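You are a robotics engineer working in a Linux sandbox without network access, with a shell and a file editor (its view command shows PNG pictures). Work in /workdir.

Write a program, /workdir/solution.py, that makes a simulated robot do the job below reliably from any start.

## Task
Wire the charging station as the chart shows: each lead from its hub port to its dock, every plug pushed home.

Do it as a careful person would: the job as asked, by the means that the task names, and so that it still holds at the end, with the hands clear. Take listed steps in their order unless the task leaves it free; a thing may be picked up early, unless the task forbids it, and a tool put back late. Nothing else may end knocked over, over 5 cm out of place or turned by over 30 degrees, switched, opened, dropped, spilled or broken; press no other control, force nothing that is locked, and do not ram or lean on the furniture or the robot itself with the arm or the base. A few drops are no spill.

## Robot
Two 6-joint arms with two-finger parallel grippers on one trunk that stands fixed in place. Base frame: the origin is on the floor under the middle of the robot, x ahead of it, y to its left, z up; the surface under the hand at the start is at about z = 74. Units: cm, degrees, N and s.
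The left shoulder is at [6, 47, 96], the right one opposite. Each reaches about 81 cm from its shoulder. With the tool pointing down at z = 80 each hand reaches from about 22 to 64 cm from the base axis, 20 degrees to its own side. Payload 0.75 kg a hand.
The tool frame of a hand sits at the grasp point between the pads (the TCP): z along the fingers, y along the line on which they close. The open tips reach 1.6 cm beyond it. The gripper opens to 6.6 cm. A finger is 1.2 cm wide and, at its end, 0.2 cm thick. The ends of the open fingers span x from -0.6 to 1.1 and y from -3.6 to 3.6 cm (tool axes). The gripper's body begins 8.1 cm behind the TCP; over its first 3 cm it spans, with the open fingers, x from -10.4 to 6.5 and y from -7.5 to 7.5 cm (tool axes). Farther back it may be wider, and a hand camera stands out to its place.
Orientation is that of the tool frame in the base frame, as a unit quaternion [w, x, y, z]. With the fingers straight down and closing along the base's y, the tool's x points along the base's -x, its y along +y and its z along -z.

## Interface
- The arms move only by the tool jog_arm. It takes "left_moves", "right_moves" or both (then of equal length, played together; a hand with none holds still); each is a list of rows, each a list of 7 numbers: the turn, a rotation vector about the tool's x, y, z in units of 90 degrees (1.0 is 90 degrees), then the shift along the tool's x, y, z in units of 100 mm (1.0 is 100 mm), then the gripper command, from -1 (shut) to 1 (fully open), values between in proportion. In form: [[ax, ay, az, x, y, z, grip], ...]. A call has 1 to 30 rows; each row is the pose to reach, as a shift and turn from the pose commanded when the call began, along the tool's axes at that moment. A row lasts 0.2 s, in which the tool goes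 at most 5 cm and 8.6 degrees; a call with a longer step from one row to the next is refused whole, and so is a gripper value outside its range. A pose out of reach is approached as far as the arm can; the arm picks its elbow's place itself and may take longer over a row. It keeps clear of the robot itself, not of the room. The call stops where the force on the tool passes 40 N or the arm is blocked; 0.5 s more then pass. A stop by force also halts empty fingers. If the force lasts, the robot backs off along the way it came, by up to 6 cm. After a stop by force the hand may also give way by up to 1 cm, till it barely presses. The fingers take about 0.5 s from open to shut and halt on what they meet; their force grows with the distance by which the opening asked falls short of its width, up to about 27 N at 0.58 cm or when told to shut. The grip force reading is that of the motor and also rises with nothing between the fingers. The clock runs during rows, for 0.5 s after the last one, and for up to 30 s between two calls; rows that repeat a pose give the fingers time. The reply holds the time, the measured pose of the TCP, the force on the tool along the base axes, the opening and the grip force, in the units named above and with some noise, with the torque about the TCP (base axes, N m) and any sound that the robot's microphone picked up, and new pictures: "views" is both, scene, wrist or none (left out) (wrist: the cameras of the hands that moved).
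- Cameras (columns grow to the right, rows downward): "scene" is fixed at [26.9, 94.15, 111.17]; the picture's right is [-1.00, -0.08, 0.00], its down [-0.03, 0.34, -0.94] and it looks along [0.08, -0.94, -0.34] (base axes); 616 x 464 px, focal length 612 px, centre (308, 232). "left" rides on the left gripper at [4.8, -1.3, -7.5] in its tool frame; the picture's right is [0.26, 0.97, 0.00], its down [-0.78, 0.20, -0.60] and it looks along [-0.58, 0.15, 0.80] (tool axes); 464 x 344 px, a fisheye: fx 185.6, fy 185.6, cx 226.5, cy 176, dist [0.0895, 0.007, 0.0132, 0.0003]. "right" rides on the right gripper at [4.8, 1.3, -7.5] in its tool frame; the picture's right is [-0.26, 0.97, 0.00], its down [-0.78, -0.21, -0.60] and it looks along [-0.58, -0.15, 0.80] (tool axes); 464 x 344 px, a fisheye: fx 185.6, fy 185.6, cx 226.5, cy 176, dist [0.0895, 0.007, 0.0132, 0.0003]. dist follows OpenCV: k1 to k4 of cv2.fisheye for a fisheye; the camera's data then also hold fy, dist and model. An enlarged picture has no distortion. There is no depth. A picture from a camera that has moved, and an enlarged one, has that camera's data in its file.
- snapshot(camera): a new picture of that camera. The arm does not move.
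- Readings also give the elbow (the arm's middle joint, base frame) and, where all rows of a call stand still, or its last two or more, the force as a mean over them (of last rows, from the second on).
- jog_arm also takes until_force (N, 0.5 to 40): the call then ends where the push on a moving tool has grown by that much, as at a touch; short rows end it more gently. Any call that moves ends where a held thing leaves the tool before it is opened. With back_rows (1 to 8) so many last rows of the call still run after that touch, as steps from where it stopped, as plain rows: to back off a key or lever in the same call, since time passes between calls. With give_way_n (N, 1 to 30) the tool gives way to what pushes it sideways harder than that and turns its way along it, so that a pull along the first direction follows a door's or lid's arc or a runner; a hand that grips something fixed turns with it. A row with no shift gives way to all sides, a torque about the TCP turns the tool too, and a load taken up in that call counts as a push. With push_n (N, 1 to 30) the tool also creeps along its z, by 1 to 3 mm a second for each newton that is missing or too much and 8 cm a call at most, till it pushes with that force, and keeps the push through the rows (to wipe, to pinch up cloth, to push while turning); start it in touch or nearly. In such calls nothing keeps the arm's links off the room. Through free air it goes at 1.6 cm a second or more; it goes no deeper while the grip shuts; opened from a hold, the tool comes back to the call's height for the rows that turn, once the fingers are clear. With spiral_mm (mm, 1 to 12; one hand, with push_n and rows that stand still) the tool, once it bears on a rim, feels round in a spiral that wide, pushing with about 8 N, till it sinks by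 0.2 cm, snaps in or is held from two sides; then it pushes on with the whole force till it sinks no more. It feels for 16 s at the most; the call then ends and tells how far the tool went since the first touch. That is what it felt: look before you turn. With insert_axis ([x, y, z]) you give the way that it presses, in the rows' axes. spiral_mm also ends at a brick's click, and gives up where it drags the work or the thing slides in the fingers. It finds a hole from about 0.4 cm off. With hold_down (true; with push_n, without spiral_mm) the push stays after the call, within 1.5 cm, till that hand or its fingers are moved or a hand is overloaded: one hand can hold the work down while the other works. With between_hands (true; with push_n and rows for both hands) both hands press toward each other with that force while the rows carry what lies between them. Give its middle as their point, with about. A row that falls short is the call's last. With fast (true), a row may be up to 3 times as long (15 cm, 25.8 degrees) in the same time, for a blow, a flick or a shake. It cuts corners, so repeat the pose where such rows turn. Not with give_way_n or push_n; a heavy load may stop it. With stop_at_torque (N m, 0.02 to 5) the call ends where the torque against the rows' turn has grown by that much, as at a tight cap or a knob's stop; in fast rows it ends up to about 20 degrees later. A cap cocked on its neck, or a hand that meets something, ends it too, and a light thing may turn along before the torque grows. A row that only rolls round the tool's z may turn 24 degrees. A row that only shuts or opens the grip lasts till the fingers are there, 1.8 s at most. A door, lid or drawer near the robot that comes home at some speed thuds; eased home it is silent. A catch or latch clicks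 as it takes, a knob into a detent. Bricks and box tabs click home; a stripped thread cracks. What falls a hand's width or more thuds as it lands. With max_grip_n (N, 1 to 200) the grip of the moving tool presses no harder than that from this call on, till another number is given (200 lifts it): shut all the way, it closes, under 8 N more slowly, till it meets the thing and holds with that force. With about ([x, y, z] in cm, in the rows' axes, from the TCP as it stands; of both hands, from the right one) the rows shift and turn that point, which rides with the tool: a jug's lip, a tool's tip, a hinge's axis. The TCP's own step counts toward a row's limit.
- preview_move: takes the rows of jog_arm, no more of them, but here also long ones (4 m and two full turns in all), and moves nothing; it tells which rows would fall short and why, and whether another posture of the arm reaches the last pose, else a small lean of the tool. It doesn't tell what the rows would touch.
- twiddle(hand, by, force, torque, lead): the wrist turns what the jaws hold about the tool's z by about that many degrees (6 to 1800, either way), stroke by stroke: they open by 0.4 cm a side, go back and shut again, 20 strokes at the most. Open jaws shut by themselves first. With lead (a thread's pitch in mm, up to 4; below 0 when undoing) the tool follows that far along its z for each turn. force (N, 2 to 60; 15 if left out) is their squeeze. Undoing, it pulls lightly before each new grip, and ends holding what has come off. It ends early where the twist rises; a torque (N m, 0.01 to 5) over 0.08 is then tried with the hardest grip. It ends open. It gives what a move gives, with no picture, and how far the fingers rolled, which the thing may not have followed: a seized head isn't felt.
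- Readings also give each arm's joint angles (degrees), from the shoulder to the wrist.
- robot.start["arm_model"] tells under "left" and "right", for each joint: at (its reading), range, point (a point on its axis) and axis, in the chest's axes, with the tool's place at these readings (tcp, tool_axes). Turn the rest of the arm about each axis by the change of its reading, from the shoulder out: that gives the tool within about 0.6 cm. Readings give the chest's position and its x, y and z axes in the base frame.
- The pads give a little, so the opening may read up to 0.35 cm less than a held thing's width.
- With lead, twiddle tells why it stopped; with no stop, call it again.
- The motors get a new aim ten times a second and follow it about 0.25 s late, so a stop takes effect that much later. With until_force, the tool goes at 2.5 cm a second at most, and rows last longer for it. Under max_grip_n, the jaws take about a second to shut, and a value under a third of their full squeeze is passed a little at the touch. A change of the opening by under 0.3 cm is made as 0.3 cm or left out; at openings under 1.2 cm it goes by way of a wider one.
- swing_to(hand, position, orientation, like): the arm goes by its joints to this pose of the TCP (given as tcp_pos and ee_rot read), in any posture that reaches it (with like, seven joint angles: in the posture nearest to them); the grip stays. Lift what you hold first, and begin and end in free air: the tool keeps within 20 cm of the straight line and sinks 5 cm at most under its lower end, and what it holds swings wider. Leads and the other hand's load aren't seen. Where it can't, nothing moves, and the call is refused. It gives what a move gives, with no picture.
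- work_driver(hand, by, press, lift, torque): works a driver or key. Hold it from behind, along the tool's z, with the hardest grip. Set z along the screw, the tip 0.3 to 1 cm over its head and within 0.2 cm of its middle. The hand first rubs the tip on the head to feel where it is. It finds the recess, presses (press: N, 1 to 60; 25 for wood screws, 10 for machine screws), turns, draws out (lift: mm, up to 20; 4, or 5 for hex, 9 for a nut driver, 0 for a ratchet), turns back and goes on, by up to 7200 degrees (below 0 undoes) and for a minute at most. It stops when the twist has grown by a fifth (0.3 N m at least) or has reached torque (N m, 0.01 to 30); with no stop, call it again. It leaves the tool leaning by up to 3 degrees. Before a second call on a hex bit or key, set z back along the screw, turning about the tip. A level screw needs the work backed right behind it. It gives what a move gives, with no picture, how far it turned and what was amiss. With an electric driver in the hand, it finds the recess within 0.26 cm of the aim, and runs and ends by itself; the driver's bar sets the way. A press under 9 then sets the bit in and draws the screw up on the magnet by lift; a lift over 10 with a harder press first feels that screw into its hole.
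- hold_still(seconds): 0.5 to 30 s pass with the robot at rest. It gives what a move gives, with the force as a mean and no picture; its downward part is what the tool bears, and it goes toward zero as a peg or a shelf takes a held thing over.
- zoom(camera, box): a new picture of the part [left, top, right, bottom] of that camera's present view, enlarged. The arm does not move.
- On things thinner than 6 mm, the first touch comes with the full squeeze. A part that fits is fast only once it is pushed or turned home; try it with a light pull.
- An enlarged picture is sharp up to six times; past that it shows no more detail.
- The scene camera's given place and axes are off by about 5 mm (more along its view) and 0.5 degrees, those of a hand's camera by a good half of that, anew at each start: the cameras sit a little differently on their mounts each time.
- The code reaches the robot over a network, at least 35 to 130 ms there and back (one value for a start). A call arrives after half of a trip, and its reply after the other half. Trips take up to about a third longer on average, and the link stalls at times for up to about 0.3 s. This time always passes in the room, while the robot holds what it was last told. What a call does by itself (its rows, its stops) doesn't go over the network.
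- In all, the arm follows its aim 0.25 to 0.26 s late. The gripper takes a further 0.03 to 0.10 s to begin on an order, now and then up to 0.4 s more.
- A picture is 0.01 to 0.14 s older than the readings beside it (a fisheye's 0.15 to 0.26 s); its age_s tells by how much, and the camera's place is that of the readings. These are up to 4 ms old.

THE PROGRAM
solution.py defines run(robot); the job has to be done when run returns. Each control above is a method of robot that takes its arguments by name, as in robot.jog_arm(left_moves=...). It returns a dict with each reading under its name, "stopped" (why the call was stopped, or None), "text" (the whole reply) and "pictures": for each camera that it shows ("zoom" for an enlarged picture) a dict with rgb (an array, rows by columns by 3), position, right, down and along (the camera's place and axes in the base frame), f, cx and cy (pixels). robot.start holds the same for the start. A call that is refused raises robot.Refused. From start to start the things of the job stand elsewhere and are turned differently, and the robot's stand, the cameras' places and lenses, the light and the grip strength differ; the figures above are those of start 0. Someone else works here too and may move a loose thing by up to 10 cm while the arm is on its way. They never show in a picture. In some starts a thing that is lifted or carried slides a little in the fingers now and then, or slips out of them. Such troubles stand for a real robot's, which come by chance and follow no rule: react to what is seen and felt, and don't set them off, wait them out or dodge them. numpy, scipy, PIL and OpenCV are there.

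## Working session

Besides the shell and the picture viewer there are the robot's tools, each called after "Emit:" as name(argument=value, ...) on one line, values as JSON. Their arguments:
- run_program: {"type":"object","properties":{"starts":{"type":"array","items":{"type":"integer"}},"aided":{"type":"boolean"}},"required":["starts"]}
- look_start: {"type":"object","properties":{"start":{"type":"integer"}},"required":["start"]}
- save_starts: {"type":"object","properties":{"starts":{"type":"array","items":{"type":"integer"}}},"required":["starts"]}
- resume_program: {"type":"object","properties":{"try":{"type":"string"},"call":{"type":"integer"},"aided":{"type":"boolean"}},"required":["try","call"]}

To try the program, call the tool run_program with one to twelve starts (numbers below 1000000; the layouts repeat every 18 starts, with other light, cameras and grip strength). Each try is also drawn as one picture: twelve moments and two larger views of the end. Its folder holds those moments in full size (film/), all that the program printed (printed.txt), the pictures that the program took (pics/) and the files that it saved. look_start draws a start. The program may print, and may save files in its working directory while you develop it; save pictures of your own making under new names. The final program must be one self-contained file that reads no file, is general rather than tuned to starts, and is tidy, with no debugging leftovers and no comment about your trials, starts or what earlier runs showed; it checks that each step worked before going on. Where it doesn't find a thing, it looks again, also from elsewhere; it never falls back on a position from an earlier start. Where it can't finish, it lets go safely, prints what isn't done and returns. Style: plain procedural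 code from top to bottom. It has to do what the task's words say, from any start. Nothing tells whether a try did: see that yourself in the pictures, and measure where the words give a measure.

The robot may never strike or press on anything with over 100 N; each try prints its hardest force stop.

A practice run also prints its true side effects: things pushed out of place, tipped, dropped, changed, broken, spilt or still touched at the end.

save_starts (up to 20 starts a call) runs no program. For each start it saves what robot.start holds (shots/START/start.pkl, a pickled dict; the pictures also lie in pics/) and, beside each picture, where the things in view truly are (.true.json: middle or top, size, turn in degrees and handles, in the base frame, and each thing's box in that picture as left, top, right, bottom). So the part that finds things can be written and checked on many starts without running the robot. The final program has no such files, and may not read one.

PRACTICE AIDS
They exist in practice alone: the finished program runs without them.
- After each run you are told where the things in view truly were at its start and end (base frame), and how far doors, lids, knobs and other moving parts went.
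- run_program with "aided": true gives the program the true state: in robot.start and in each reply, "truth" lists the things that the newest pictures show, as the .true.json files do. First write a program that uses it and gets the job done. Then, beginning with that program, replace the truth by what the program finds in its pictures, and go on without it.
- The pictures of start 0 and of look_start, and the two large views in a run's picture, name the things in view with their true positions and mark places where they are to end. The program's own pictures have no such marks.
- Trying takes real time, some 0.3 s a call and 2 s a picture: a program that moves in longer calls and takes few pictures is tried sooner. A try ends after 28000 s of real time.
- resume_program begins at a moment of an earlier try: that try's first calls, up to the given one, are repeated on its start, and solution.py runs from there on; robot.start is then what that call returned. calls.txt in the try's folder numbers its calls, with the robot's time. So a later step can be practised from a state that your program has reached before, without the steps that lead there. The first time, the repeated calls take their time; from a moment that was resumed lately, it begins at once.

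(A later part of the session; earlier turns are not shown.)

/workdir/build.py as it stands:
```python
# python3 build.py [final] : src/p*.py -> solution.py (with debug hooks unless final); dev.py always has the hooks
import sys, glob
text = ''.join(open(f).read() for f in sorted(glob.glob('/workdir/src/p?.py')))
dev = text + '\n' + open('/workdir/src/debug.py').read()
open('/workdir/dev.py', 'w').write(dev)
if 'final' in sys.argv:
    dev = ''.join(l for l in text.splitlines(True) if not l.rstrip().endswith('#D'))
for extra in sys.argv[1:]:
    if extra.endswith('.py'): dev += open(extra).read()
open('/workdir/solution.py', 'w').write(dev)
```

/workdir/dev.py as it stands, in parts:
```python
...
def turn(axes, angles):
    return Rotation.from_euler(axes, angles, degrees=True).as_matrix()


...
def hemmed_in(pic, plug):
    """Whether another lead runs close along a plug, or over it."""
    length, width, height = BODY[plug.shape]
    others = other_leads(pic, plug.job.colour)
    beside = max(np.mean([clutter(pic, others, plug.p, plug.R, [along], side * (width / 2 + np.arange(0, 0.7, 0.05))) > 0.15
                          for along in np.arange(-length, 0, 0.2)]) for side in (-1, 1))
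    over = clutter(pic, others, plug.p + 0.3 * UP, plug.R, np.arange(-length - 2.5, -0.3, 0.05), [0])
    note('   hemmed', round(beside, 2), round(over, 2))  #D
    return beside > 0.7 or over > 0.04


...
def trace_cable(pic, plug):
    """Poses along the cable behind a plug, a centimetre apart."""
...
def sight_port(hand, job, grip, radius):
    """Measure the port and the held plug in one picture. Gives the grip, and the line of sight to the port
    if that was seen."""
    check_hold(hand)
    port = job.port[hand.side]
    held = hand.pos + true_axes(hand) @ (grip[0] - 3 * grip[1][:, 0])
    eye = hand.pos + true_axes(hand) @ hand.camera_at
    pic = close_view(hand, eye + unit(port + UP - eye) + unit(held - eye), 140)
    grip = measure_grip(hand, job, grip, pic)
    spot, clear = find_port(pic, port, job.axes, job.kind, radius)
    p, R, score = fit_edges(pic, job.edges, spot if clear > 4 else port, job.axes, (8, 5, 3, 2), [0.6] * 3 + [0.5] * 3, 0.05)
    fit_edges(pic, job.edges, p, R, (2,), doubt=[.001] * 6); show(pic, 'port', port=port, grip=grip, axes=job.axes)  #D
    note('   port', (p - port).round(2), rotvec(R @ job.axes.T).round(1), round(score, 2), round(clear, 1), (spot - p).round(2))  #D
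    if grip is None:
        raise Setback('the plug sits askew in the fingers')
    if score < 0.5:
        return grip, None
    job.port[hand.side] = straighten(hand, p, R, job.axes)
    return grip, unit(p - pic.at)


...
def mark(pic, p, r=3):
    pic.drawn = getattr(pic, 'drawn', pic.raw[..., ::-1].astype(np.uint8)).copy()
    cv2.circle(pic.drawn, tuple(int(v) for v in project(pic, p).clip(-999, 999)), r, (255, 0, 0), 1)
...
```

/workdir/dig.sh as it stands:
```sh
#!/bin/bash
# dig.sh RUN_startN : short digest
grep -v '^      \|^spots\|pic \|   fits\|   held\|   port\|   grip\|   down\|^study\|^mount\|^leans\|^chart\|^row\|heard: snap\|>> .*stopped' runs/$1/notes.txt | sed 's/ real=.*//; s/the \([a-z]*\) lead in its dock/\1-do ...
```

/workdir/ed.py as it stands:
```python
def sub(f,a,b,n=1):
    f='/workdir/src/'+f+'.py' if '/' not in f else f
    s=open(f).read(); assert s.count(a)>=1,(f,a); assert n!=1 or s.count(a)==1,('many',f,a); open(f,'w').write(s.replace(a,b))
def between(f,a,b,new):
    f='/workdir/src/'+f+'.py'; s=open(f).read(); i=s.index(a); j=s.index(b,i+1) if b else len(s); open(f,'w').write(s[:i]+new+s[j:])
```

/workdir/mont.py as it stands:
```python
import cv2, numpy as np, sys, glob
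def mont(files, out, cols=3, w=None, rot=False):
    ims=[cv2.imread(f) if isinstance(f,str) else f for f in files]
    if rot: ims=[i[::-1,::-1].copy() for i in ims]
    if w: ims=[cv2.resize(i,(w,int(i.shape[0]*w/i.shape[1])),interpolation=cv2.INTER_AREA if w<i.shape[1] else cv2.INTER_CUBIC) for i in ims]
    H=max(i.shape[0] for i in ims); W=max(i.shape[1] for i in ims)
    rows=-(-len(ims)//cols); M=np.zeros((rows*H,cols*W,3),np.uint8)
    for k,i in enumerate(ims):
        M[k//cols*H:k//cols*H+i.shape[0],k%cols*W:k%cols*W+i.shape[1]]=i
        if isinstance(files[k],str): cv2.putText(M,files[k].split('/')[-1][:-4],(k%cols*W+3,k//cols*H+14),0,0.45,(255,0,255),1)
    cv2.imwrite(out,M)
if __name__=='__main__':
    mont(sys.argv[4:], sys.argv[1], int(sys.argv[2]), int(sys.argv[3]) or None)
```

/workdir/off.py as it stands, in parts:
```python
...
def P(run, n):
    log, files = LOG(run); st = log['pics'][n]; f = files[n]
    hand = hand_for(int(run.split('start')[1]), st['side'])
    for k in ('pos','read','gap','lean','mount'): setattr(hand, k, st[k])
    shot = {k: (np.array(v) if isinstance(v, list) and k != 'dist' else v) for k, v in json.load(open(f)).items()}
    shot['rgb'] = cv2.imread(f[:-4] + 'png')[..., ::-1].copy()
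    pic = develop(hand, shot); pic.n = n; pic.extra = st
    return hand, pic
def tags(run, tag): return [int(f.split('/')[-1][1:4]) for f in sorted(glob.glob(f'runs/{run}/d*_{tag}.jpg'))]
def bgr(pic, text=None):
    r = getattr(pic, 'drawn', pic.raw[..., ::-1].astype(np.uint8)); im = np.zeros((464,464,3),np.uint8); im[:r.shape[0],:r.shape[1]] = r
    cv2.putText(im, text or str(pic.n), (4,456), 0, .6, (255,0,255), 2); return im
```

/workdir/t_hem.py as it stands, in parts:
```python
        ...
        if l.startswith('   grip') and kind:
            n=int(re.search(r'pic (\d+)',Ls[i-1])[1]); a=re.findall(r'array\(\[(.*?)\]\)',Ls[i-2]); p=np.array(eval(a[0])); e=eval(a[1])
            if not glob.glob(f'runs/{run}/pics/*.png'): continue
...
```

View /workdir/v/a.png

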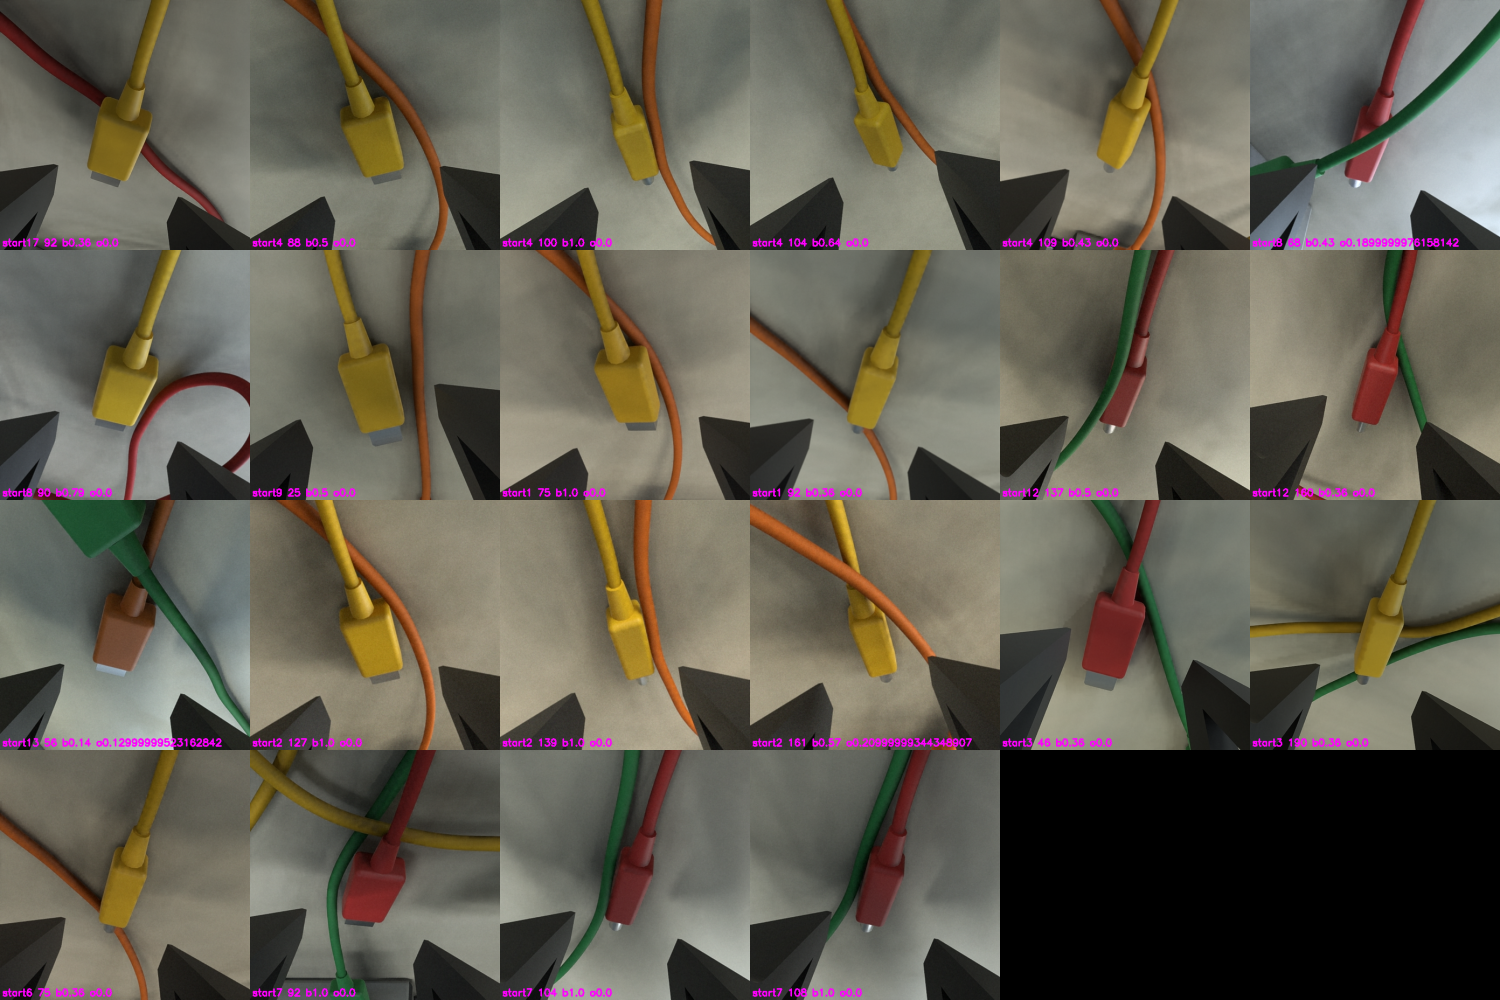

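```bash
cd /workdir && python3 - <<'E'
from ed import *
sub('p5', "side * (width / 2 + np.arange(0, 0.7, 0.05))) > 0.15", "side * (width / 2 + np.arange(-0.3, 0.7, 0.05))) > 0.1")
sub('p5', "    if score < 0.5:\n        return grip, None", "    if score < 0.55:\n        return grip, None")
E
python3 build.py; python3 t_hem.py | grep -v "^(" | awk '{print $1,$2,$5,$6,$7}' | tr '\n' ';'; cat > t_tr.py <<'E'
from off import *
import dev
dev.note=lambda *a: None
ims=[]
for run,n in (('027_start4',99),('027_start8',67),('030_start12',136),('030_start2',138),('030_start2',160),('030_start7',103),('030_start7',91),('030_start13',55),('030_start1',74),('027_start8',89),('030_start2',126),('030_start2',48)):
    Ls=open(f'runs/{run}/notes.txt').read().split('\n')
    if f'   [pic {n} plug]' not in Ls: 
        n=max(t for t in tags(run,'plug') if t<=n)
    i=Ls.index(f'   [pic {n} plug]')
    colour=[l for l in Ls[:i] if l.startswith('JOB')][-1].split()[2]
    if Ls[i+1].startswith('aside'): colour=Ls[i+1].split()[1]
    a=re.findall(r'array\(\[(.*?)\]\)',Ls[i-1]); p=np.array(eval(a[0])); e=eval(a[1])
    hand,pic=P(run,n)
    plug=SimpleNamespace(p=p,R=turn('ZYX',e),job=SimpleNamespace(colour=colour))
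    pic.drawn=pic.raw[...,::-1].astype(np.uint8).copy()
    for c,m in pic.lead.items():
        cs=cv2.findContours(m.astype(np.uint8),cv2.RETR_LIST,cv2.CHAIN_APPROX_NONE)[0]; cv2.drawContours(pic.drawn,cs,-1,(255,255,255) if c==colour else (0,0,0),1)
    for q,R in trace_cable(pic,plug): mark(pic,q,5)
    ims.append(bgr(pic,f'{run} {n}'))
mont(ims,'v/a.png',4,360)
E
python3 t_tr.py
```

```text
027_start17 92 0.36 0.0 False;027_start4 88 0.5 0.0 False;027_start4 100 1.0 0.0 True;027_start4 104 0.64 0.0 False;027_start4 109 0.43 0.0 False;027_start8 68 0.57 0.19 True;027_start8 90 0.79 0.0 True;027_start9 25 0.5 0.0 False;030_start1 75 1.0 0.0 True;030_start1 92 0.36 0.0 False;030_start12 137 1.0 0.0 True;030_start12 160 0.36 0.0 False;030_start13 56 0.14 0.13 True;030_start2 127 1.0 0.0 True;030_start2 139 1.0 0.0 True;030_start2 161 0.57 0.21 True;030_start3 46 0.36 0.0 False;030_start3 190 0.36 0.0 False;030_start6 44 0.36 0.0 False;030_start6 75 0.36 0.0 False;030_start7 92 1.0 0.0 True;030_start7 104 1.0 0.0 True;030_start7 108 1.0 0.0 True;304    ;
```

View /workdir/v/a.png

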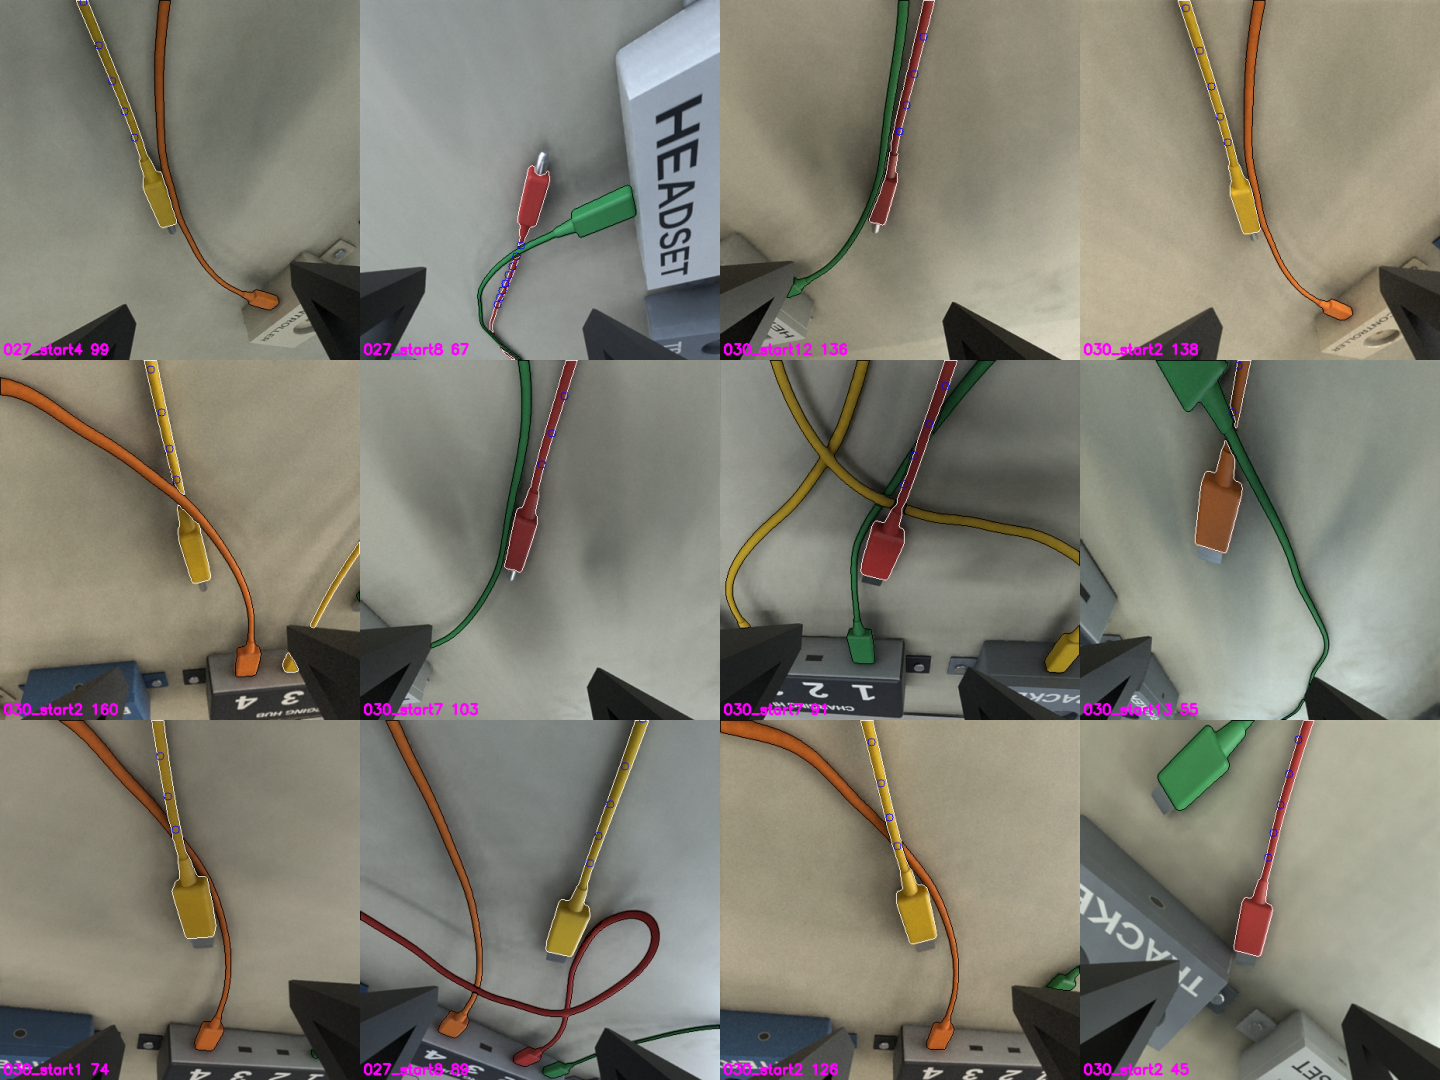

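Emit:
run_program(starts=[2,3,5,7,10,11,12,15,16,4,8,13])

```text
start 2: the program ran to its end; ended at 645 s after 590 calls; force stops 0; side effects: none; picture: runs/033_start2/film.png
truly, at the start (base frame, cm): green lead middle [32.6, 16.7, 74.3]; green wide plug middle [43.2, 7.7, 74.5], turned -98.0 degrees; green slim plug middle [45.1, 22.6, 74.5], turned -97.0 degrees; red lead middle [33.6, 29.2, 74.3]; red wide plug middle [47.6, 28.8, 74.5], turned -59.0 degrees; red barrel plug middle [39.9, 41.6, 74.6], turned -59.0 degrees; yellow lead middle [29.5, -30.7, 74.2]; yellow wide plug middle [39.7, -21.1, 74.5], turned -79.0 degrees; yellow barrel plug middle [42.5, -35.9, 74.6], turned -79.0 degrees; orange lead middle [26.4, -6.2, 74.2]; orange wide plug middle [38.1, 1.2, 74.5], turned -90.0 degrees; orange slim plug middle [37.9, -13.8, 74.5], turned -90.0 degrees
truly, at the end (base frame, cm): green lead middle [41.5, 21.4, 76.2]; green wide plug middle [48.0, 11.0, 76.3], turned -88.0 degrees; green slim plug middle [47.9, 39.4, 76.4], turned -86.0 degrees; red lead middle [41.6, 2.2, 76.3]; red wide plug middle [48.0, 7.1, 76.4], turned -91.0 degrees; red barrel plug middle [48.1, -14.5, 76.4], turned -166.0 degrees; yellow lead middle [39.7, 12.4, 75.6]; yellow wide plug middle [48.0, 3.1, 76.4], turned -91.0 degrees; yellow barrel plug middle [48.0, 24.5, 76.4], turned -89.0 degrees; orange lead middle [38.2, -15.2, 75.0]; orange wide plug middle [48.0, -1.0, 76.4], turned -89.0 degrees; orange slim plug middle [47.9, -29.5, 76.4], turned -91.0 degrees
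All plugs are home.

start 3: the program ran to its end; ended at 805 s after 737 calls; force stops 0; side effects: none; picture: runs/033_start3/film.png
truly, at the start (base frame, cm): green lead middle [35.6, 3.3, 74.2]; green wide plug middle [48.2, -2.5, 74.5], turned -82.0 degrees; green slim plug middle [46.0, 12.3, 74.5], turned -82.0 degrees; red lead middle [28.0, 19.3, 74.3]; red wide plug middle [38.4, 9.9, 74.6], turned -102.0 degrees; red barrel plug middle [40.7, 24.7, 74.6], turned -100.0 degrees; yellow lead middle [30.2, -40.4, 74.2]; yellow wide plug middle [36.8, -28.1, 74.5], turned -61.0 degrees; yellow barrel plug middle [44.1, -41.1, 74.6], turned -61.0 degrees; orange lead middle [30.4, -12.9, 74.2]; orange wide plug middle [43.2, -7.3, 74.5], turned -99.0 degrees; orange slim plug middle [40.7, -22.1, 74.5], turned -99.0 degrees
truly, at the end (base frame, cm): green lead middle [43.1, 15.1, 75.0]; green wide plug middle [53.0, 1.0, 76.4], turned -90.0 degrees; green slim plug middle [52.9, 29.4, 76.3], turned -86.0 degrees; red lead middle [46.0, -10.4, 75.8]; red wide plug middle [53.0, -3.0, 76.4], turned -89.0 degrees; red barrel plug middle [53.1, -24.5, 76.4], turned -91.0 degrees; yellow lead middle [43.4, 5.8, 76.5]; yellow wide plug middle [53.0, -7.0, 76.4], turned -91.0 degrees; yellow barrel plug middle [53.0, 14.5, 76.3], turned -89.0 degrees; orange lead middle [43.0, -24.9, 75.0]; orange wide plug middle [53.0, -11.0, 76.3], turned -89.0 degrees; orange slim plug middle [52.9, -39.3, 76.4], turned -97.0 degrees
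All plugs are home.

start 5: the program ran to its end; ended at 690 s after 643 calls; force stops 0; side effects: none; picture: runs/033_start5/film.png
truly, at the start (base frame, cm): green lead middle [25.4, 22.3, 74.3]; green wide plug middle [36.1, 13.6, 74.5], turned -94.0 degrees; green slim plug middle [37.8, 28.7, 74.5], turned -97.0 degrees; red lead middle [33.5, 49.8, 74.2]; red wide plug middle [43.1, 39.8, 74.5], turned -103.0 degrees; red barrel plug middle [46.7, 54.3, 74.6], turned -104.0 degrees; yellow lead middle [26.0, -26.8, 74.2]; yellow wide plug middle [33.1, -14.9, 74.5], turned -63.0 degrees; yellow barrel plug middle [39.8, -28.3, 74.6], turned -63.0 degrees; orange lead middle [32.7, 9.9, 74.2]; orange wide plug middle [46.7, 10.0, 74.5], turned -122.0 degrees; orange slim plug middle [38.5, -2.6, 74.5], turned -123.0 degrees; wiring chart middle [74.7, 6.4, 87.3], turned -93.0 degrees
truly, at the end (base frame, cm): green lead middle [39.7, 27.3, 75.8]; green wide plug middle [48.0, 16.0, 76.4], turned -89.0 degrees; green slim plug middle [47.9, 44.4, 76.4], turned -87.0 degrees; red lead middle [41.1, 5.9, 76.2]; red wide plug middle [48.0, 11.9, 76.4], turned -87.0 degrees; red barrel plug middle [48.0, -9.4, 76.5], turned -173.0 degrees; yellow lead middle [41.2, 17.6, 75.6]; yellow wide plug middle [48.0, 8.1, 76.4], turned -91.0 degrees; yellow barrel plug middle [48.1, 29.5, 76.4], turned -89.0 degrees; orange lead middle [38.1, -9.7, 74.9]; orange wide plug middle [48.0, 4.0, 76.4], turned -90.0 degrees; orange slim plug middle [47.8, -24.4, 76.4], turned -93.0 degrees
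All plugs are home.

start 7: the program ran to its end; ended at 785 s after 704 calls; force stops 0; side effects: none; picture: runs/033_start7/film.png
truly, at the start (base frame, cm): green lead middle [31.8, 7.9, 74.2]; green wide plug middle [42.1, -1.4, 74.5], turned -99.0 degrees; green slim plug middle [44.4, 13.4, 74.5], turned -99.0 degrees; red lead middle [26.2, 32.6, 74.2]; red wide plug middle [34.9, 21.8, 74.5], turned -108.0 degrees; red barrel plug middle [39.7, 36.1, 74.6], turned -108.0 degrees; yellow lead middle [32.4, -40.2, 74.2]; yellow wide plug middle [41.1, -29.3, 74.5], turned -71.0 degrees; yellow barrel plug middle [45.9, -43.5, 74.6], turned -71.0 degrees; orange lead middle [32.9, -9.2, 74.2]; orange wide plug middle [46.8, -8.1, 74.5], turned -118.0 degrees; orange slim plug middle [39.7, -21.3, 74.5], turned -118.0 degrees
truly, at the end (base frame, cm): green lead middle [38.1, 15.3, 74.9]; green wide plug middle [48.0, 1.0, 76.3], turned -91.0 degrees; green slim plug middle [47.9, 29.5, 76.4], turned -89.0 degrees; red lead middle [38.0, -15.1, 76.7]; red wide plug middle [48.0, -3.0, 76.4], turned -90.0 degrees; red barrel plug middle [47.9, -24.5, 76.4], turned -90.0 degrees; yellow lead middle [39.5, 2.2, 75.8]; yellow wide plug middle [48.0, -7.0, 76.4], turned -91.0 degrees; yellow barrel plug middle [48.1, 14.5, 76.4], turned -89.0 degrees; orange lead middle [38.2, -25.3, 75.0]; orange wide plug middle [48.0, -11.0, 76.4], turned -89.0 degrees; orange slim plug middle [47.9, -39.5, 76.4], turned -92.0 degrees
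All plugs are home.

start 10: the program ran to its end; ended at 592 s after 553 calls; force stops 0; side effects: none; picture: runs/033_start10/film.png
truly, at the start (base frame, cm): green lead middle [30.8, 14.5, 74.2]; green wide plug middle [42.8, 7.4, 74.5], turned -88.0 degrees; green slim plug middle [42.1, 22.4, 74.5], turned -88.0 degrees; red lead middle [25.6, 36.0, 74.1]; red wide plug middle [38.3, 30.4, 74.5], turned -81.0 degrees; red barrel plug middle [36.1, 45.2, 74.6], turned -81.0 degrees; yellow lead middle [30.1, -24.1, 74.2]; yellow wide plug middle [43.8, -21.8, 74.5], turned -113.0 degrees; yellow barrel plug middle [38.0, -35.6, 74.6], turned -113.0 degrees; orange lead middle [36.7, -9.0, 74.2]; orange wide plug middle [44.4, 2.6, 74.5], turned -66.0 degrees; orange slim plug middle [50.4, -11.2, 74.5], turned -66.0 degrees
truly, at the end (base frame, cm): green lead middle [43.1, 25.2, 75.0]; green wide plug middle [53.0, 11.0, 76.4], turned -91.0 degrees; green slim plug middle [52.9, 39.4, 76.4], turned -87.0 degrees; red lead middle [43.1, -5.5, 76.6]; red wide plug middle [53.0, 7.0, 76.4], turned -88.0 degrees; red barrel plug middle [53.1, -14.5, 76.4], turned -90.0 degrees; yellow lead middle [44.0, 14.0, 77.1]; yellow wide plug middle [53.0, 3.0, 76.4], turned -90.0 degrees; yellow barrel plug middle [53.1, 24.5, 76.4], turned -90.0 degrees; orange lead middle [43.1, -15.3, 75.0]; orange wide plug middle [52.9, -1.0, 76.3], turned -90.0 degrees; orange slim plug middle [52.9, -29.5, 76.4], turned -92.0 degrees
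All plugs are home.

start 11: the program ran to its end; ended at 743 s after 692 calls; force stops 0; side effects: none; picture: runs/033_start11/film.png
truly, at the start (base frame, cm): green lead middle [26.8, 8.9, 74.2]; green wide plug middle [40.5, 6.7, 74.5], turned -66.0 degrees; green slim plug middle [34.5, 20.5, 74.5], turned -67.0 degrees; red lead middle [25.8, 36.8, 74.2]; red wide plug middle [36.3, 27.7, 74.5], turned -98.0 degrees; red barrel plug middle [38.5, 42.5, 74.6], turned -98.0 degrees; yellow lead middle [33.1, -16.2, 74.2]; yellow wide plug middle [44.9, -8.8, 74.5], turned -91.0 degrees; yellow barrel plug middle [44.8, -23.8, 74.6], turned -91.0 degrees; orange lead middle [26.6, 2.6, 74.3]; orange wide plug middle [37.5, 11.6, 74.5], turned -80.0 degrees; orange slim plug middle [38.9, -3.3, 74.5], turned -85.0 degrees; wiring chart middle [70.5, -5.0, 87.3], turned -98.0 degrees
truly, at the end (base frame, cm): green lead middle [38.1, 25.1, 75.0]; green wide plug middle [48.0, 11.0, 76.4], turned -90.0 degrees; green slim plug middle [47.9, 39.4, 76.4], turned -89.0 degrees; red lead middle [38.1, -5.0, 76.9]; red wide plug middle [48.0, 6.9, 76.4], turned -88.0 degrees; red barrel plug middle [48.1, -14.5, 76.4], turned -90.0 degrees; yellow lead middle [38.9, 13.2, 76.9]; yellow wide plug middle [48.0, 3.1, 76.3], turned -91.0 degrees; yellow barrel plug middle [48.0, 24.5, 76.3], turned -89.0 degrees; orange lead middle [38.2, -15.1, 75.0]; orange wide plug middle [48.0, -1.0, 76.3], turned -89.0 degrees; orange slim plug middle [47.9, -29.4, 76.4], turned -92.0 degrees
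the orange lead in its dock: the arm cannot reach there
the yellow lead in its dock: the plug is no longer where it was seen
All plugs are home.

start 12: the program ran to its end; ended at 685 s after 617 calls; force stops 0; side effects: none; picture: runs/033_start12/film.png
truly, at the start (base frame, cm): green lead middle [37.8, 15.5, 74.2]; green wide plug middle [48.6, 6.6, 74.5], turned -97.0 degrees; green slim plug middle [50.2, 21.5, 74.5], turned -96.0 degrees; red lead middle [32.6, 27.0, 74.4]; red wide plug middle [45.9, 27.1, 74.5], turned -57.0 degrees; red barrel plug middle [39.6, 38.9, 74.6], turned -59.0 degrees; yellow lead middle [31.5, -34.7, 74.2]; yellow wide plug middle [36.7, -21.9, 74.5], turned -55.0 degrees; yellow barrel plug middle [45.4, -34.1, 74.6], turned -55.0 degrees; orange lead middle [30.3, -3.8, 74.2]; orange wide plug middle [42.7, 2.5, 74.5], turned -96.0 degrees; orange slim plug middle [41.0, -12.4, 74.5], turned -96.0 degrees
truly, at the end (base frame, cm): green lead middle [43.2, 25.2, 75.0]; green wide plug middle [53.0, 11.0, 76.4], turned -90.0 degrees; green slim plug middle [52.9, 39.5, 76.4], turned -89.0 degrees; red lead middle [43.5, -4.9, 76.9]; red wide plug middle [52.9, 6.8, 76.4], turned -85.0 degrees; red barrel plug middle [52.9, -14.5, 76.5], turned -91.0 degrees; yellow lead middle [43.1, 14.7, 77.0]; yellow wide plug middle [52.9, 3.1, 76.4], turned -91.0 degrees; yellow barrel plug middle [53.0, 24.5, 76.4], turned -90.0 degrees; orange lead middle [43.1, -15.2, 75.0]; orange wide plug middle [53.0, -1.0, 76.4], turned -89.0 degrees; orange slim plug middle [52.9, -29.4, 76.4], turned -93.0 degrees
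All plugs are home.

start 15: the program ran to its end; ended at 988 s after 855 calls; force stops 0; side effects: none; picture: runs/033_start15/film.png
truly, at the start (base frame, cm): green lead middle [28.7, 20.0, 74.2]; green wide plug middle [35.2, 8.6, 74.5], turned -123.0 degrees; green slim plug middle [43.2, 21.2, 74.5], turned -123.0 degrees; red lead middle [26.2, 38.6, 74.2]; red wide plug middle [33.5, 26.8, 74.5], turned -116.0 degrees; red barrel plug middle [40.0, 40.3, 74.6], turned -116.0 degrees; yellow lead middle [33.3, -26.0, 74.2]; yellow wide plug middle [43.8, -17.0, 74.5], turned -82.0 degrees; yellow barrel plug middle [45.9, -31.8, 74.6], turned -82.0 degrees; orange lead middle [26.7, -1.9, 74.2]; orange wide plug middle [40.3, 0.8, 74.5], turned -111.0 degrees; orange slim plug middle [34.8, -13.1, 74.5], turned -111.0 degrees; wiring chart middle [74.8, 10.1, 87.3], turned -96.0 degrees
truly, at the end (base frame, cm): green lead middle [38.2, 24.7, 75.0]; green wide plug middle [48.0, 11.0, 76.4], turned -90.0 degrees; green slim plug middle [47.9, 39.5, 76.4], turned -90.0 degrees; red lead middle [37.6, -4.0, 76.8]; red wide plug middle [48.0, 7.0, 76.4], turned -89.0 degrees; red barrel plug middle [48.1, -14.5, 76.5], turned -90.0 degrees; yellow lead middle [38.9, 13.9, 77.1]; yellow wide plug middle [48.0, 3.1, 76.4], turned -92.0 degrees; yellow barrel plug middle [48.1, 24.5, 76.4], turned -90.0 degrees; orange lead middle [31.4, -6.7, 74.5]; orange wide plug middle [48.0, -1.0, 76.3], turned -90.0 degrees; orange slim plug middle [34.1, -21.6, 74.5], turned -136.0 degrees
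the orange lead in its dock: the cable did not come between the fingers by itself
the orange lead in its dock: the cable did not come between the fingers by itself
the orange lead in its dock: the cable did not come between the fingers by itself
the orange lead in its dock: the cable did not come between the fingers by itself
the orange lead in its dock: the cable did not come between the fingers by itself
the orange lead in its dock: the cable did not come between the fingers by itself
Not done: the orange lead in its dock

start 16: the program ran to its end; ended at 670 s after 634 calls; force stops 0; side effects: none; picture: runs/033_start16/film.png
truly, at the start (base frame, cm): green lead middle [31.4, 15.2, 74.3]; green wide plug middle [44.0, 9.4, 74.5], turned -82.0 degrees; green slim plug middle [41.9, 24.2, 74.5], turned -82.0 degrees; red lead middle [28.8, 32.2, 74.2]; red wide plug middle [42.6, 30.7, 74.5], turned -64.0 degrees; red barrel plug middle [35.9, 44.1, 74.6], turned -64.0 degrees; yellow lead middle [39.2, -40.7, 74.2]; yellow wide plug middle [44.1, -27.7, 74.5], turned -54.0 degrees; yellow barrel plug middle [53.1, -39.8, 74.6], turned -54.0 degrees; orange lead middle [38.6, 8.9, 74.2]; orange wide plug middle [52.1, 12.3, 74.5], turned -109.0 degrees; orange slim plug middle [47.2, -1.9, 74.5], turned -109.0 degrees
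truly, at the end (base frame, cm): green lead middle [43.1, 25.1, 75.0]; green wide plug middle [53.0, 11.0, 76.4], turned -90.0 degrees; green slim plug middle [52.9, 39.5, 76.4], turned -88.0 degrees; red lead middle [43.8, -5.3, 76.4]; red wide plug middle [53.0, 7.0, 76.4], turned -89.0 degrees; red barrel plug middle [53.0, -14.5, 76.4], turned -90.0 degrees; yellow lead middle [42.8, 14.4, 77.0]; yellow wide plug middle [53.0, 3.0, 76.4], turned -90.0 degrees; yellow barrel plug middle [53.0, 24.5, 76.4], turned -89.0 degrees; orange lead middle [43.2, -15.1, 74.8]; orange wide plug middle [53.0, -1.0, 76.3], turned -88.0 degrees; orange slim plug middle [52.9, -29.5, 76.3], turned -90.0 degrees
the yellow lead in hub port 3: the plug is not in the fingers
the yellow lead in its dock: the lead is too hemmed in to be taken
All plugs are home.

start 4: the program ran to its end; ended at 824 s after 772 calls; force stops 0; side effects: none; picture: runs/033_start4/film.png
truly, at the start (base frame, cm): green lead middle [30.3, 14.3, 74.2]; green wide plug middle [44.2, 15.1, 74.5], turned -54.0 degrees; green slim plug middle [35.4, 27.2, 74.5], turned -54.0 degrees; red lead middle [31.9, 47.2, 74.2]; red wide plug middle [40.6, 36.4, 74.5], turned -108.0 degrees; red barrel plug middle [45.3, 50.6, 74.6], turned -108.0 degrees; yellow lead middle [30.8, -34.0, 74.2]; yellow wide plug middle [37.0, -21.6, 74.5], turned -59.0 degrees; yellow barrel plug middle [44.7, -34.4, 74.6], turned -59.0 degrees; orange lead middle [27.2, -5.6, 74.2]; orange wide plug middle [37.9, 3.2, 74.5], turned -83.0 degrees; orange slim plug middle [39.6, -11.7, 74.5], turned -83.0 degrees; wiring chart middle [73.8, 7.9, 87.3], turned -86.0 degrees
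truly, at the end (base frame, cm): green lead middle [39.3, 22.2, 75.4]; green wide plug middle [48.0, 11.0, 76.4], turned -89.0 degrees; green slim plug middle [47.8, 39.2, 76.3], turned -80.0 degrees; red lead middle [41.1, 0.7, 76.2]; red wide plug middle [48.0, 6.9, 76.4], turned -86.0 degrees; red barrel plug middle [48.1, -14.5, 76.4], turned -59.0 degrees; yellow lead middle [44.0, 9.3, 76.3]; yellow wide plug middle [48.0, 3.0, 76.3], turned -91.0 degrees; yellow barrel plug middle [48.0, 24.4, 76.4], turned -87.0 degrees; orange lead middle [38.2, -15.1, 74.9]; orange wide plug middle [48.0, -1.0, 76.3], turned -89.0 degrees; orange slim plug middle [47.9, -29.4, 76.4], turned -92.0 degrees
Survey: not all docks were found
All plugs are home.

start 8: the program ran to its end; ended at 673 s after 604 calls; force stops 0; side effects: none; picture: runs/033_start8/film.png
truly, at the start (base frame, cm): green lead middle [30.9, 19.7, 74.2]; green wide plug middle [40.9, 10.0, 74.5], turned -101.0 degrees; green slim plug middle [43.7, 24.8, 74.5], turned -101.0 degrees; red lead middle [33.1, 44.2, 74.2]; red wide plug middle [39.4, 31.8, 74.5], turned -120.0 degrees; red barrel plug middle [47.0, 44.7, 74.6], turned -120.0 degrees; yellow lead middle [31.0, -22.3, 74.2]; yellow wide plug middle [44.9, -20.8, 74.5], turned -117.0 degrees; yellow barrel plug middle [38.0, -34.1, 74.6], turned -117.0 degrees; orange lead middle [29.1, -7.3, 74.2]; orange wide plug middle [38.6, 2.7, 74.5], turned -75.0 degrees; orange slim plug middle [42.3, -11.8, 74.5], turned -77.0 degrees
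truly, at the end (base frame, cm): green lead middle [38.9, 23.2, 75.0]; green wide plug middle [48.0, 11.0, 76.4], turned -89.0 degrees; green slim plug middle [47.9, 39.3, 76.4], turned -85.0 degrees; red lead middle [41.8, 1.2, 76.0]; red wide plug middle [48.0, 7.0, 76.4], turned -89.0 degrees; red barrel plug middle [47.9, -14.4, 76.4], turned 88.0 degrees; yellow lead middle [38.0, 14.7, 77.1]; yellow wide plug middle [48.0, 3.0, 76.4], turned -90.0 degrees; yellow barrel plug middle [48.1, 24.5, 76.4], turned -89.0 degrees; orange lead middle [38.1, -15.2, 75.0]; orange wide plug middle [48.0, -1.1, 76.3], turned -88.0 degrees; orange slim plug middle [47.9, -29.4, 76.4], turned -95.0 degrees
the orange lead in its dock: the cable did not come between the fingers by itself
All plugs are home.

start 13: the program ran to its end; ended at 1218 s after 1042 calls; force stops 0; side effects: none; picture: runs/033_start13/film.png
truly, at the start (base frame, cm): green lead middle [24.8, 18.0, 74.3]; green wide plug middle [37.4, 12.2, 74.5], turned -82.0 degrees; green slim plug middle [35.3, 27.0, 74.5], turned -82.0 degrees; red lead middle [25.0, 34.8, 74.2]; red wide plug middle [38.9, 36.0, 74.5], turned -53.0 degrees; red barrel plug middle [29.8, 47.9, 74.6], turned -53.0 degrees; yellow lead middle [35.0, -35.0, 74.2]; yellow wide plug middle [40.5, -22.2, 74.5], turned -56.0 degrees; yellow barrel plug middle [48.9, -34.7, 74.6], turned -56.0 degrees; orange lead middle [27.2, 8.7, 74.2]; orange wide plug middle [38.5, 16.7, 74.5], turned -87.0 degrees; orange slim plug middle [39.2, 1.7, 74.5], turned -87.0 degrees; wiring chart middle [67.1, 14.7, 87.3], turned -82.0 degrees
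truly, at the end (base frame, cm): green lead middle [33.1, 30.3, 75.0]; green wide plug middle [43.0, 16.1, 76.4], turned -92.0 degrees; green slim plug middle [42.9, 44.5, 76.4], turned -88.0 degrees; red lead middle [38.8, 6.8, 76.2]; red wide plug middle [43.0, 12.0, 76.4], turned -90.0 degrees; red barrel plug middle [43.0, -9.4, 76.4], turned -92.0 degrees; yellow lead middle [36.1, 14.2, 75.7]; yellow wide plug middle [43.0, 8.0, 76.4], turned -91.0 degrees; yellow barrel plug middle [43.1, 29.5, 76.4], turned -90.0 degrees; orange lead middle [35.3, -7.1, 75.2]; orange wide plug middle [43.0, 4.1, 76.3], turned -91.0 degrees; orange slim plug middle [42.9, -24.4, 76.4], turned -91.0 degrees
the green lead in its dock: the cable did not come between the fingers by itself
the green lead in its dock: the cable did not come between the fingers by itself
the green lead in its dock: the cable did not come between the fingers by itself
the red lead in its dock: the cable did not come between the fingers by itself
the orange lead in its dock: there is no place in reach to lay the plug
the orange lead in its dock: there is no place in reach to lay the plug
the orange lead in its dock: there is no place in reach to lay the plug
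All plugs are home.
```

```bash
cd /workdir && cp -r src src_v5; for s in 15 13; do echo == $s; ./dig.sh 033_start$s | sed 's/| clearance \([-0-9.]*\) \([0-9]\)/ c\1 f\2/g; s/| hemmed/ h/g' | cut -c1-300; done
```

```text
== 15
JOB orange-dock 0 t=71.5|aside yellow barrel right 15 [ 47.5 -31.7 74.5] 8 c1.9 f0 h 0.0 0.0| put [ 43.6 -37.5 74.5]
orange-dock 1 t=104.9|aside yellow wide right 5 [ 45.2 -16.6 74.5] 9 c3.0 f0 h 0.0 0.0| put [ 34.6 -42.5 74.5]
orange-dock 2 t=137.3|route right 20 slim [ 36. -14.4 74.2] -21 True c12.9 f0 h 0.0 0.0| unsound 0.29 32.7| put [ 34.6 -15. 74.5]
orange-dock 3 t=186.6|route right 20 slim [ 34.4 -15.2 74.2] -8 True c15.5 f0 h 0.0 0.0|SETBACK the cable did not come between the fingers by itself
orange-dock 4 t=227.9|route right 20 slim [ 34.4 -15.6 74.3] -10 True c15.4 f1 h 0.0 0.0|SETBACK the cable did not come between the fingers by itself
orange-dock 5 t=269.9|route right 20 slim [ 34.2 -16.5 74.2] -14 True c15.3 f2|SETBACK the cable did not come between the fingers by itself
orange-dock 6 t=295.9|route right 20 slim [ 34.1 -16.9 74.3] -16 True c15.1 f2|SETBACK the cable did not come between the fingers by itself
orange-dock 7 t=321.7|route right 20 slim [ 34. -16.9 74.2] -17 True c15.1 f3 h 0.0 0.0| unsound 0.27 32.8| put [ 34.6 -22.5 74.5]
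orange-dock 8 t=372.6|route right 20 slim [ 34.2 -23.1 74.2] -15 True c15.1 f0 h 0.0 0.0|SETBACK the cable did not come between the fingers by itself
orange-dock 9 t=414.2|route right 20 slim [ 34. -23.7 74.1] -18 True c15.1 f1 h 0.0 0.0|SETBACK the cable did not come between the fingers by itself
green-dock 0 t=455.5|aside red barrel left 5 [41. 39.7 74.3] -26 c5.7 f0 h 0.0 0.0| put [40.6 47.5 74.5]
green-dock 1 t=486.0|aside red wide left 5 [34.9 26.7 74.2] -26 c11.7 f0 h 0.86 0.0| unsound 0.24 33.3| put [34.6 55. 74.5]
green-dock 2 t=522.3|route left 15 slim [44.6 20.7 74. ] -33 True c3.2 f0 h 0.0 0.0| R snap 0.61
orange-hub 0 t=562.3|route right 30 wide [42. 0.2 74.4] 10 True c8.5 f0 h 0.0 0.0| R snap 0.88
green-hub 0 t=600.9|route left 15 wide [36. 8.1 73.9] -62 True c9.6 f0 h 0.0 0.0| R snap 0.75
yellow-hub 0 t=643.1|route right 5 wide [ 34.7 -42. 74.3] -4 False c13.5 f0 h 0.0 0.0| put [37.6 -2.5 74.5]
yellow-hub 1 t=678.1|route left 10 wide [38.7 -0.5 74.8] 37 True c7.8 f0 h 0.07 0.0| R snap 0.81
yellow-dock 0 t=725.1|route right 25 barrel [ 38.1 -33.6 74.1] -63 False c7.9 f0 h 0.0 0.0| put [34.6 7.5 74.5]
yellow-dock 1 t=764.5|route left 30 barrel [36.7 6.1 74.7] -7 True c14.0 f0 h 0.0 0.0| R snap 0.87
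red-hub 0 t=804.5|route left 5 wide [34.1 55. 74.8] 7 True c14.1 f0 h 0.0 0.0| R stuck 0.87
red-hub 1 t=855.4| insp red wide 0.25| AGAIN red wide {'snap'}
red-dock 0 t=884.3|route left 25 barrel [38.9 43.5 74.9] 72 False c6.7 f0 h 0.0 0.0| put [37.6 -5. 74.5]
red-dock 1 t=923.2|route right 30 barrel [35.2 -4.3 74.3] -52 True c12.3 f0 h 0.0 0.0| R snap 1.16| insp red barrel 0.07| insp orange wide 0.1| insp yellow wide 0.11| insp red wide 0.09| insp green wide 0.07| insp yellow barrel 0.08| insp green slim 0.05|END ['orange-dock'] t=987.5|
== 13
JOB orange-dock 0 t=61.1|aside yellow wide right 15 [ 41.7 -21.7 74.2] 34 c1.4 f0 h 0.0 0.0| put [ 35.7 -33.2 74.5]
orange-dock 1 t=95.3|route right 30 slim [41.3 0.7 73.9] 4 True c4.5 f0 h 0.0 0.0| R snap 0.57
green-dock 0 t=139.6|aside red barrel left -5 [31. 48.8 74.4] 37 c9.1 f0 h 0.0 0.0| put [29.7 54.3 74.5]
green-dock 1 t=171.2|aside red wide left 5 [40.3 36.5 74.3] 7 c3.1 f0 h 0.0 0.0| put [38.7 54.3 74.5]
green-dock 2 t=202.7|route left 10 slim [37. 27.5 74.3] 8 True c6.8 f0 h 0.0 0.0|SETBACK the cable did not come between the fingers by itself
green-dock 3 t=247.6|route left 10 slim [37. 28.7 74.3] 9 True c6.8 f1 h 0.0 0.0|SETBACK the cable did not come between the fingers by itself
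green-dock 4 t=291.6|route left 10 slim [36.8 29.8 74.3] 13 True c6.6 f1 h 0.0 0.0|SETBACK the cable did not come between the fingers by itself
green-dock 5 t=335.9|route left 10 slim [36.5 31. 74.3] 17 True c6.6 f1 h 0.0 0.0| R snap 0.53
orange-hub 0 t=374.7|route left 30 wide [36.9 15.3 74.8] 72 True c3.9 f0 h 0.14 0.15| unsound 0.22 33.1| put [38.7 4.3 74.5]
orange-hub 1 t=416.4|route left 30 wide [36.9 6.1 74.8] 37 True c6.9 f0 h 0.0 0.0| unsound 0.22 33.1| put [35.7 -0.7 74.5]
orange-hub 2 t=468.9|route left 30 wide [35.3 -0.5 74.8] 13 True c10.2 f0 h 0.0 0.0| R snap 0.74
green-hub 0 t=512.5|route left 20 wide [37.9 7.9 74.4] -69 True c2.9 f0 h 0.0 0.0| R snap 0.73
red-hub 0 t=553.7|route left 5 wide [38.2 55.5 74.3] 43 True c3.2 f0 h 0.0 0.0| R snap 0.82
red-dock 0 t=596.8|route left 25 barrel [31.3 43.4 74.5] 58 False c10.3 f0 h 0.0 0.0|SETBACK the cable did not come between the fingers by itself
red-dock 1 t=641.3|route left 25 barrel [30.8 43.6 74.6] 60 False c10.6 f1 h 0.0 0.0| put [32.7 4.3 74.5]
red-dock 2 t=676.0|route right 30 barrel [32.8 4.1 74.2] -8 True c12.8 f0 h 0.0 0.0| R snap 0.88
yellow-hub 0 t=718.6|route right 5 wide [ 35.8 -31. 74.2] 14 False c7.0 f0 h 0.0 0.0| put [32.7 -5.7 74.5]
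yellow-hub 1 t=751.3|route left 10 wide [32.9 -2.8 74.8] 41 True c8.5 f0 h 0.21 0.0| R stuck 0.68
yellow-hub 2 t=798.5| insp yellow wide 0.3| AGAIN yellow wide {'snap'}
yellow-dock 0 t=824.2|route right 25 barrel [ 41.7 -26.5 74.1] -43 False c1.7 f0 h 0.21 0.0| >> 863.0 ['heard: pop']| put [38.7 -0.7 74.5]| insp red barrel 0.12| insp orange wide -0.0| insp yellow wide 0.09| insp red wide -0.02| insp green wide 0.1| insp green slim 0.06
orange-dock 2 t=902.8
orange-dock 3 t=913.4|route right 30 slim [40.1 3.6 73.8] 46 True c2.1 f0 h 0.0 0.13| unsound 0.3 13.7|SETBACK there is no place in reach to lay the plug
orange-dock 4 t=965.5|route right 30 slim [40.8 3.8 74.5] 49 True c2.3 f1 h 0.0 0.02| unsound 0.29 14.8|SETBACK there is no place in reach to lay the plug
orange-dock 5 t=1017.9|route right 30 slim [39.6 3.8 73.9] 53 True c2.4 f2| unsound 0.19 33.0|SETBACK there is no place in reach to lay the plug
orange-dock 6 t=1066.3|route right 30 slim [40.2 3.9 74.5] 61 True c2.0 f3 h 0.0 0.11| unsound 0.29 13.2| put [38.7 -5.7 74.5]
orange-dock 7 t=1110.5|route right 30 slim [37.9 -3.8 74. ] 29 True c6.8 f0 h 0.0 0.0| R snap 0.55
yellow-dock 1 t=1150.2|route left 20 barrel [38.7 0.8 74.8] 3 True c7.0 f0 h 0.0 0.0| R snap 0.95| insp orange slim 0.06| insp red barrel 0.13| insp orange wide 0.11| insp yellow wide 0.08| insp red wide 0.08| insp green wide 0.1| insp yellow barrel 0.06| insp green slim 0.06|END [] t=1217.7|
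```

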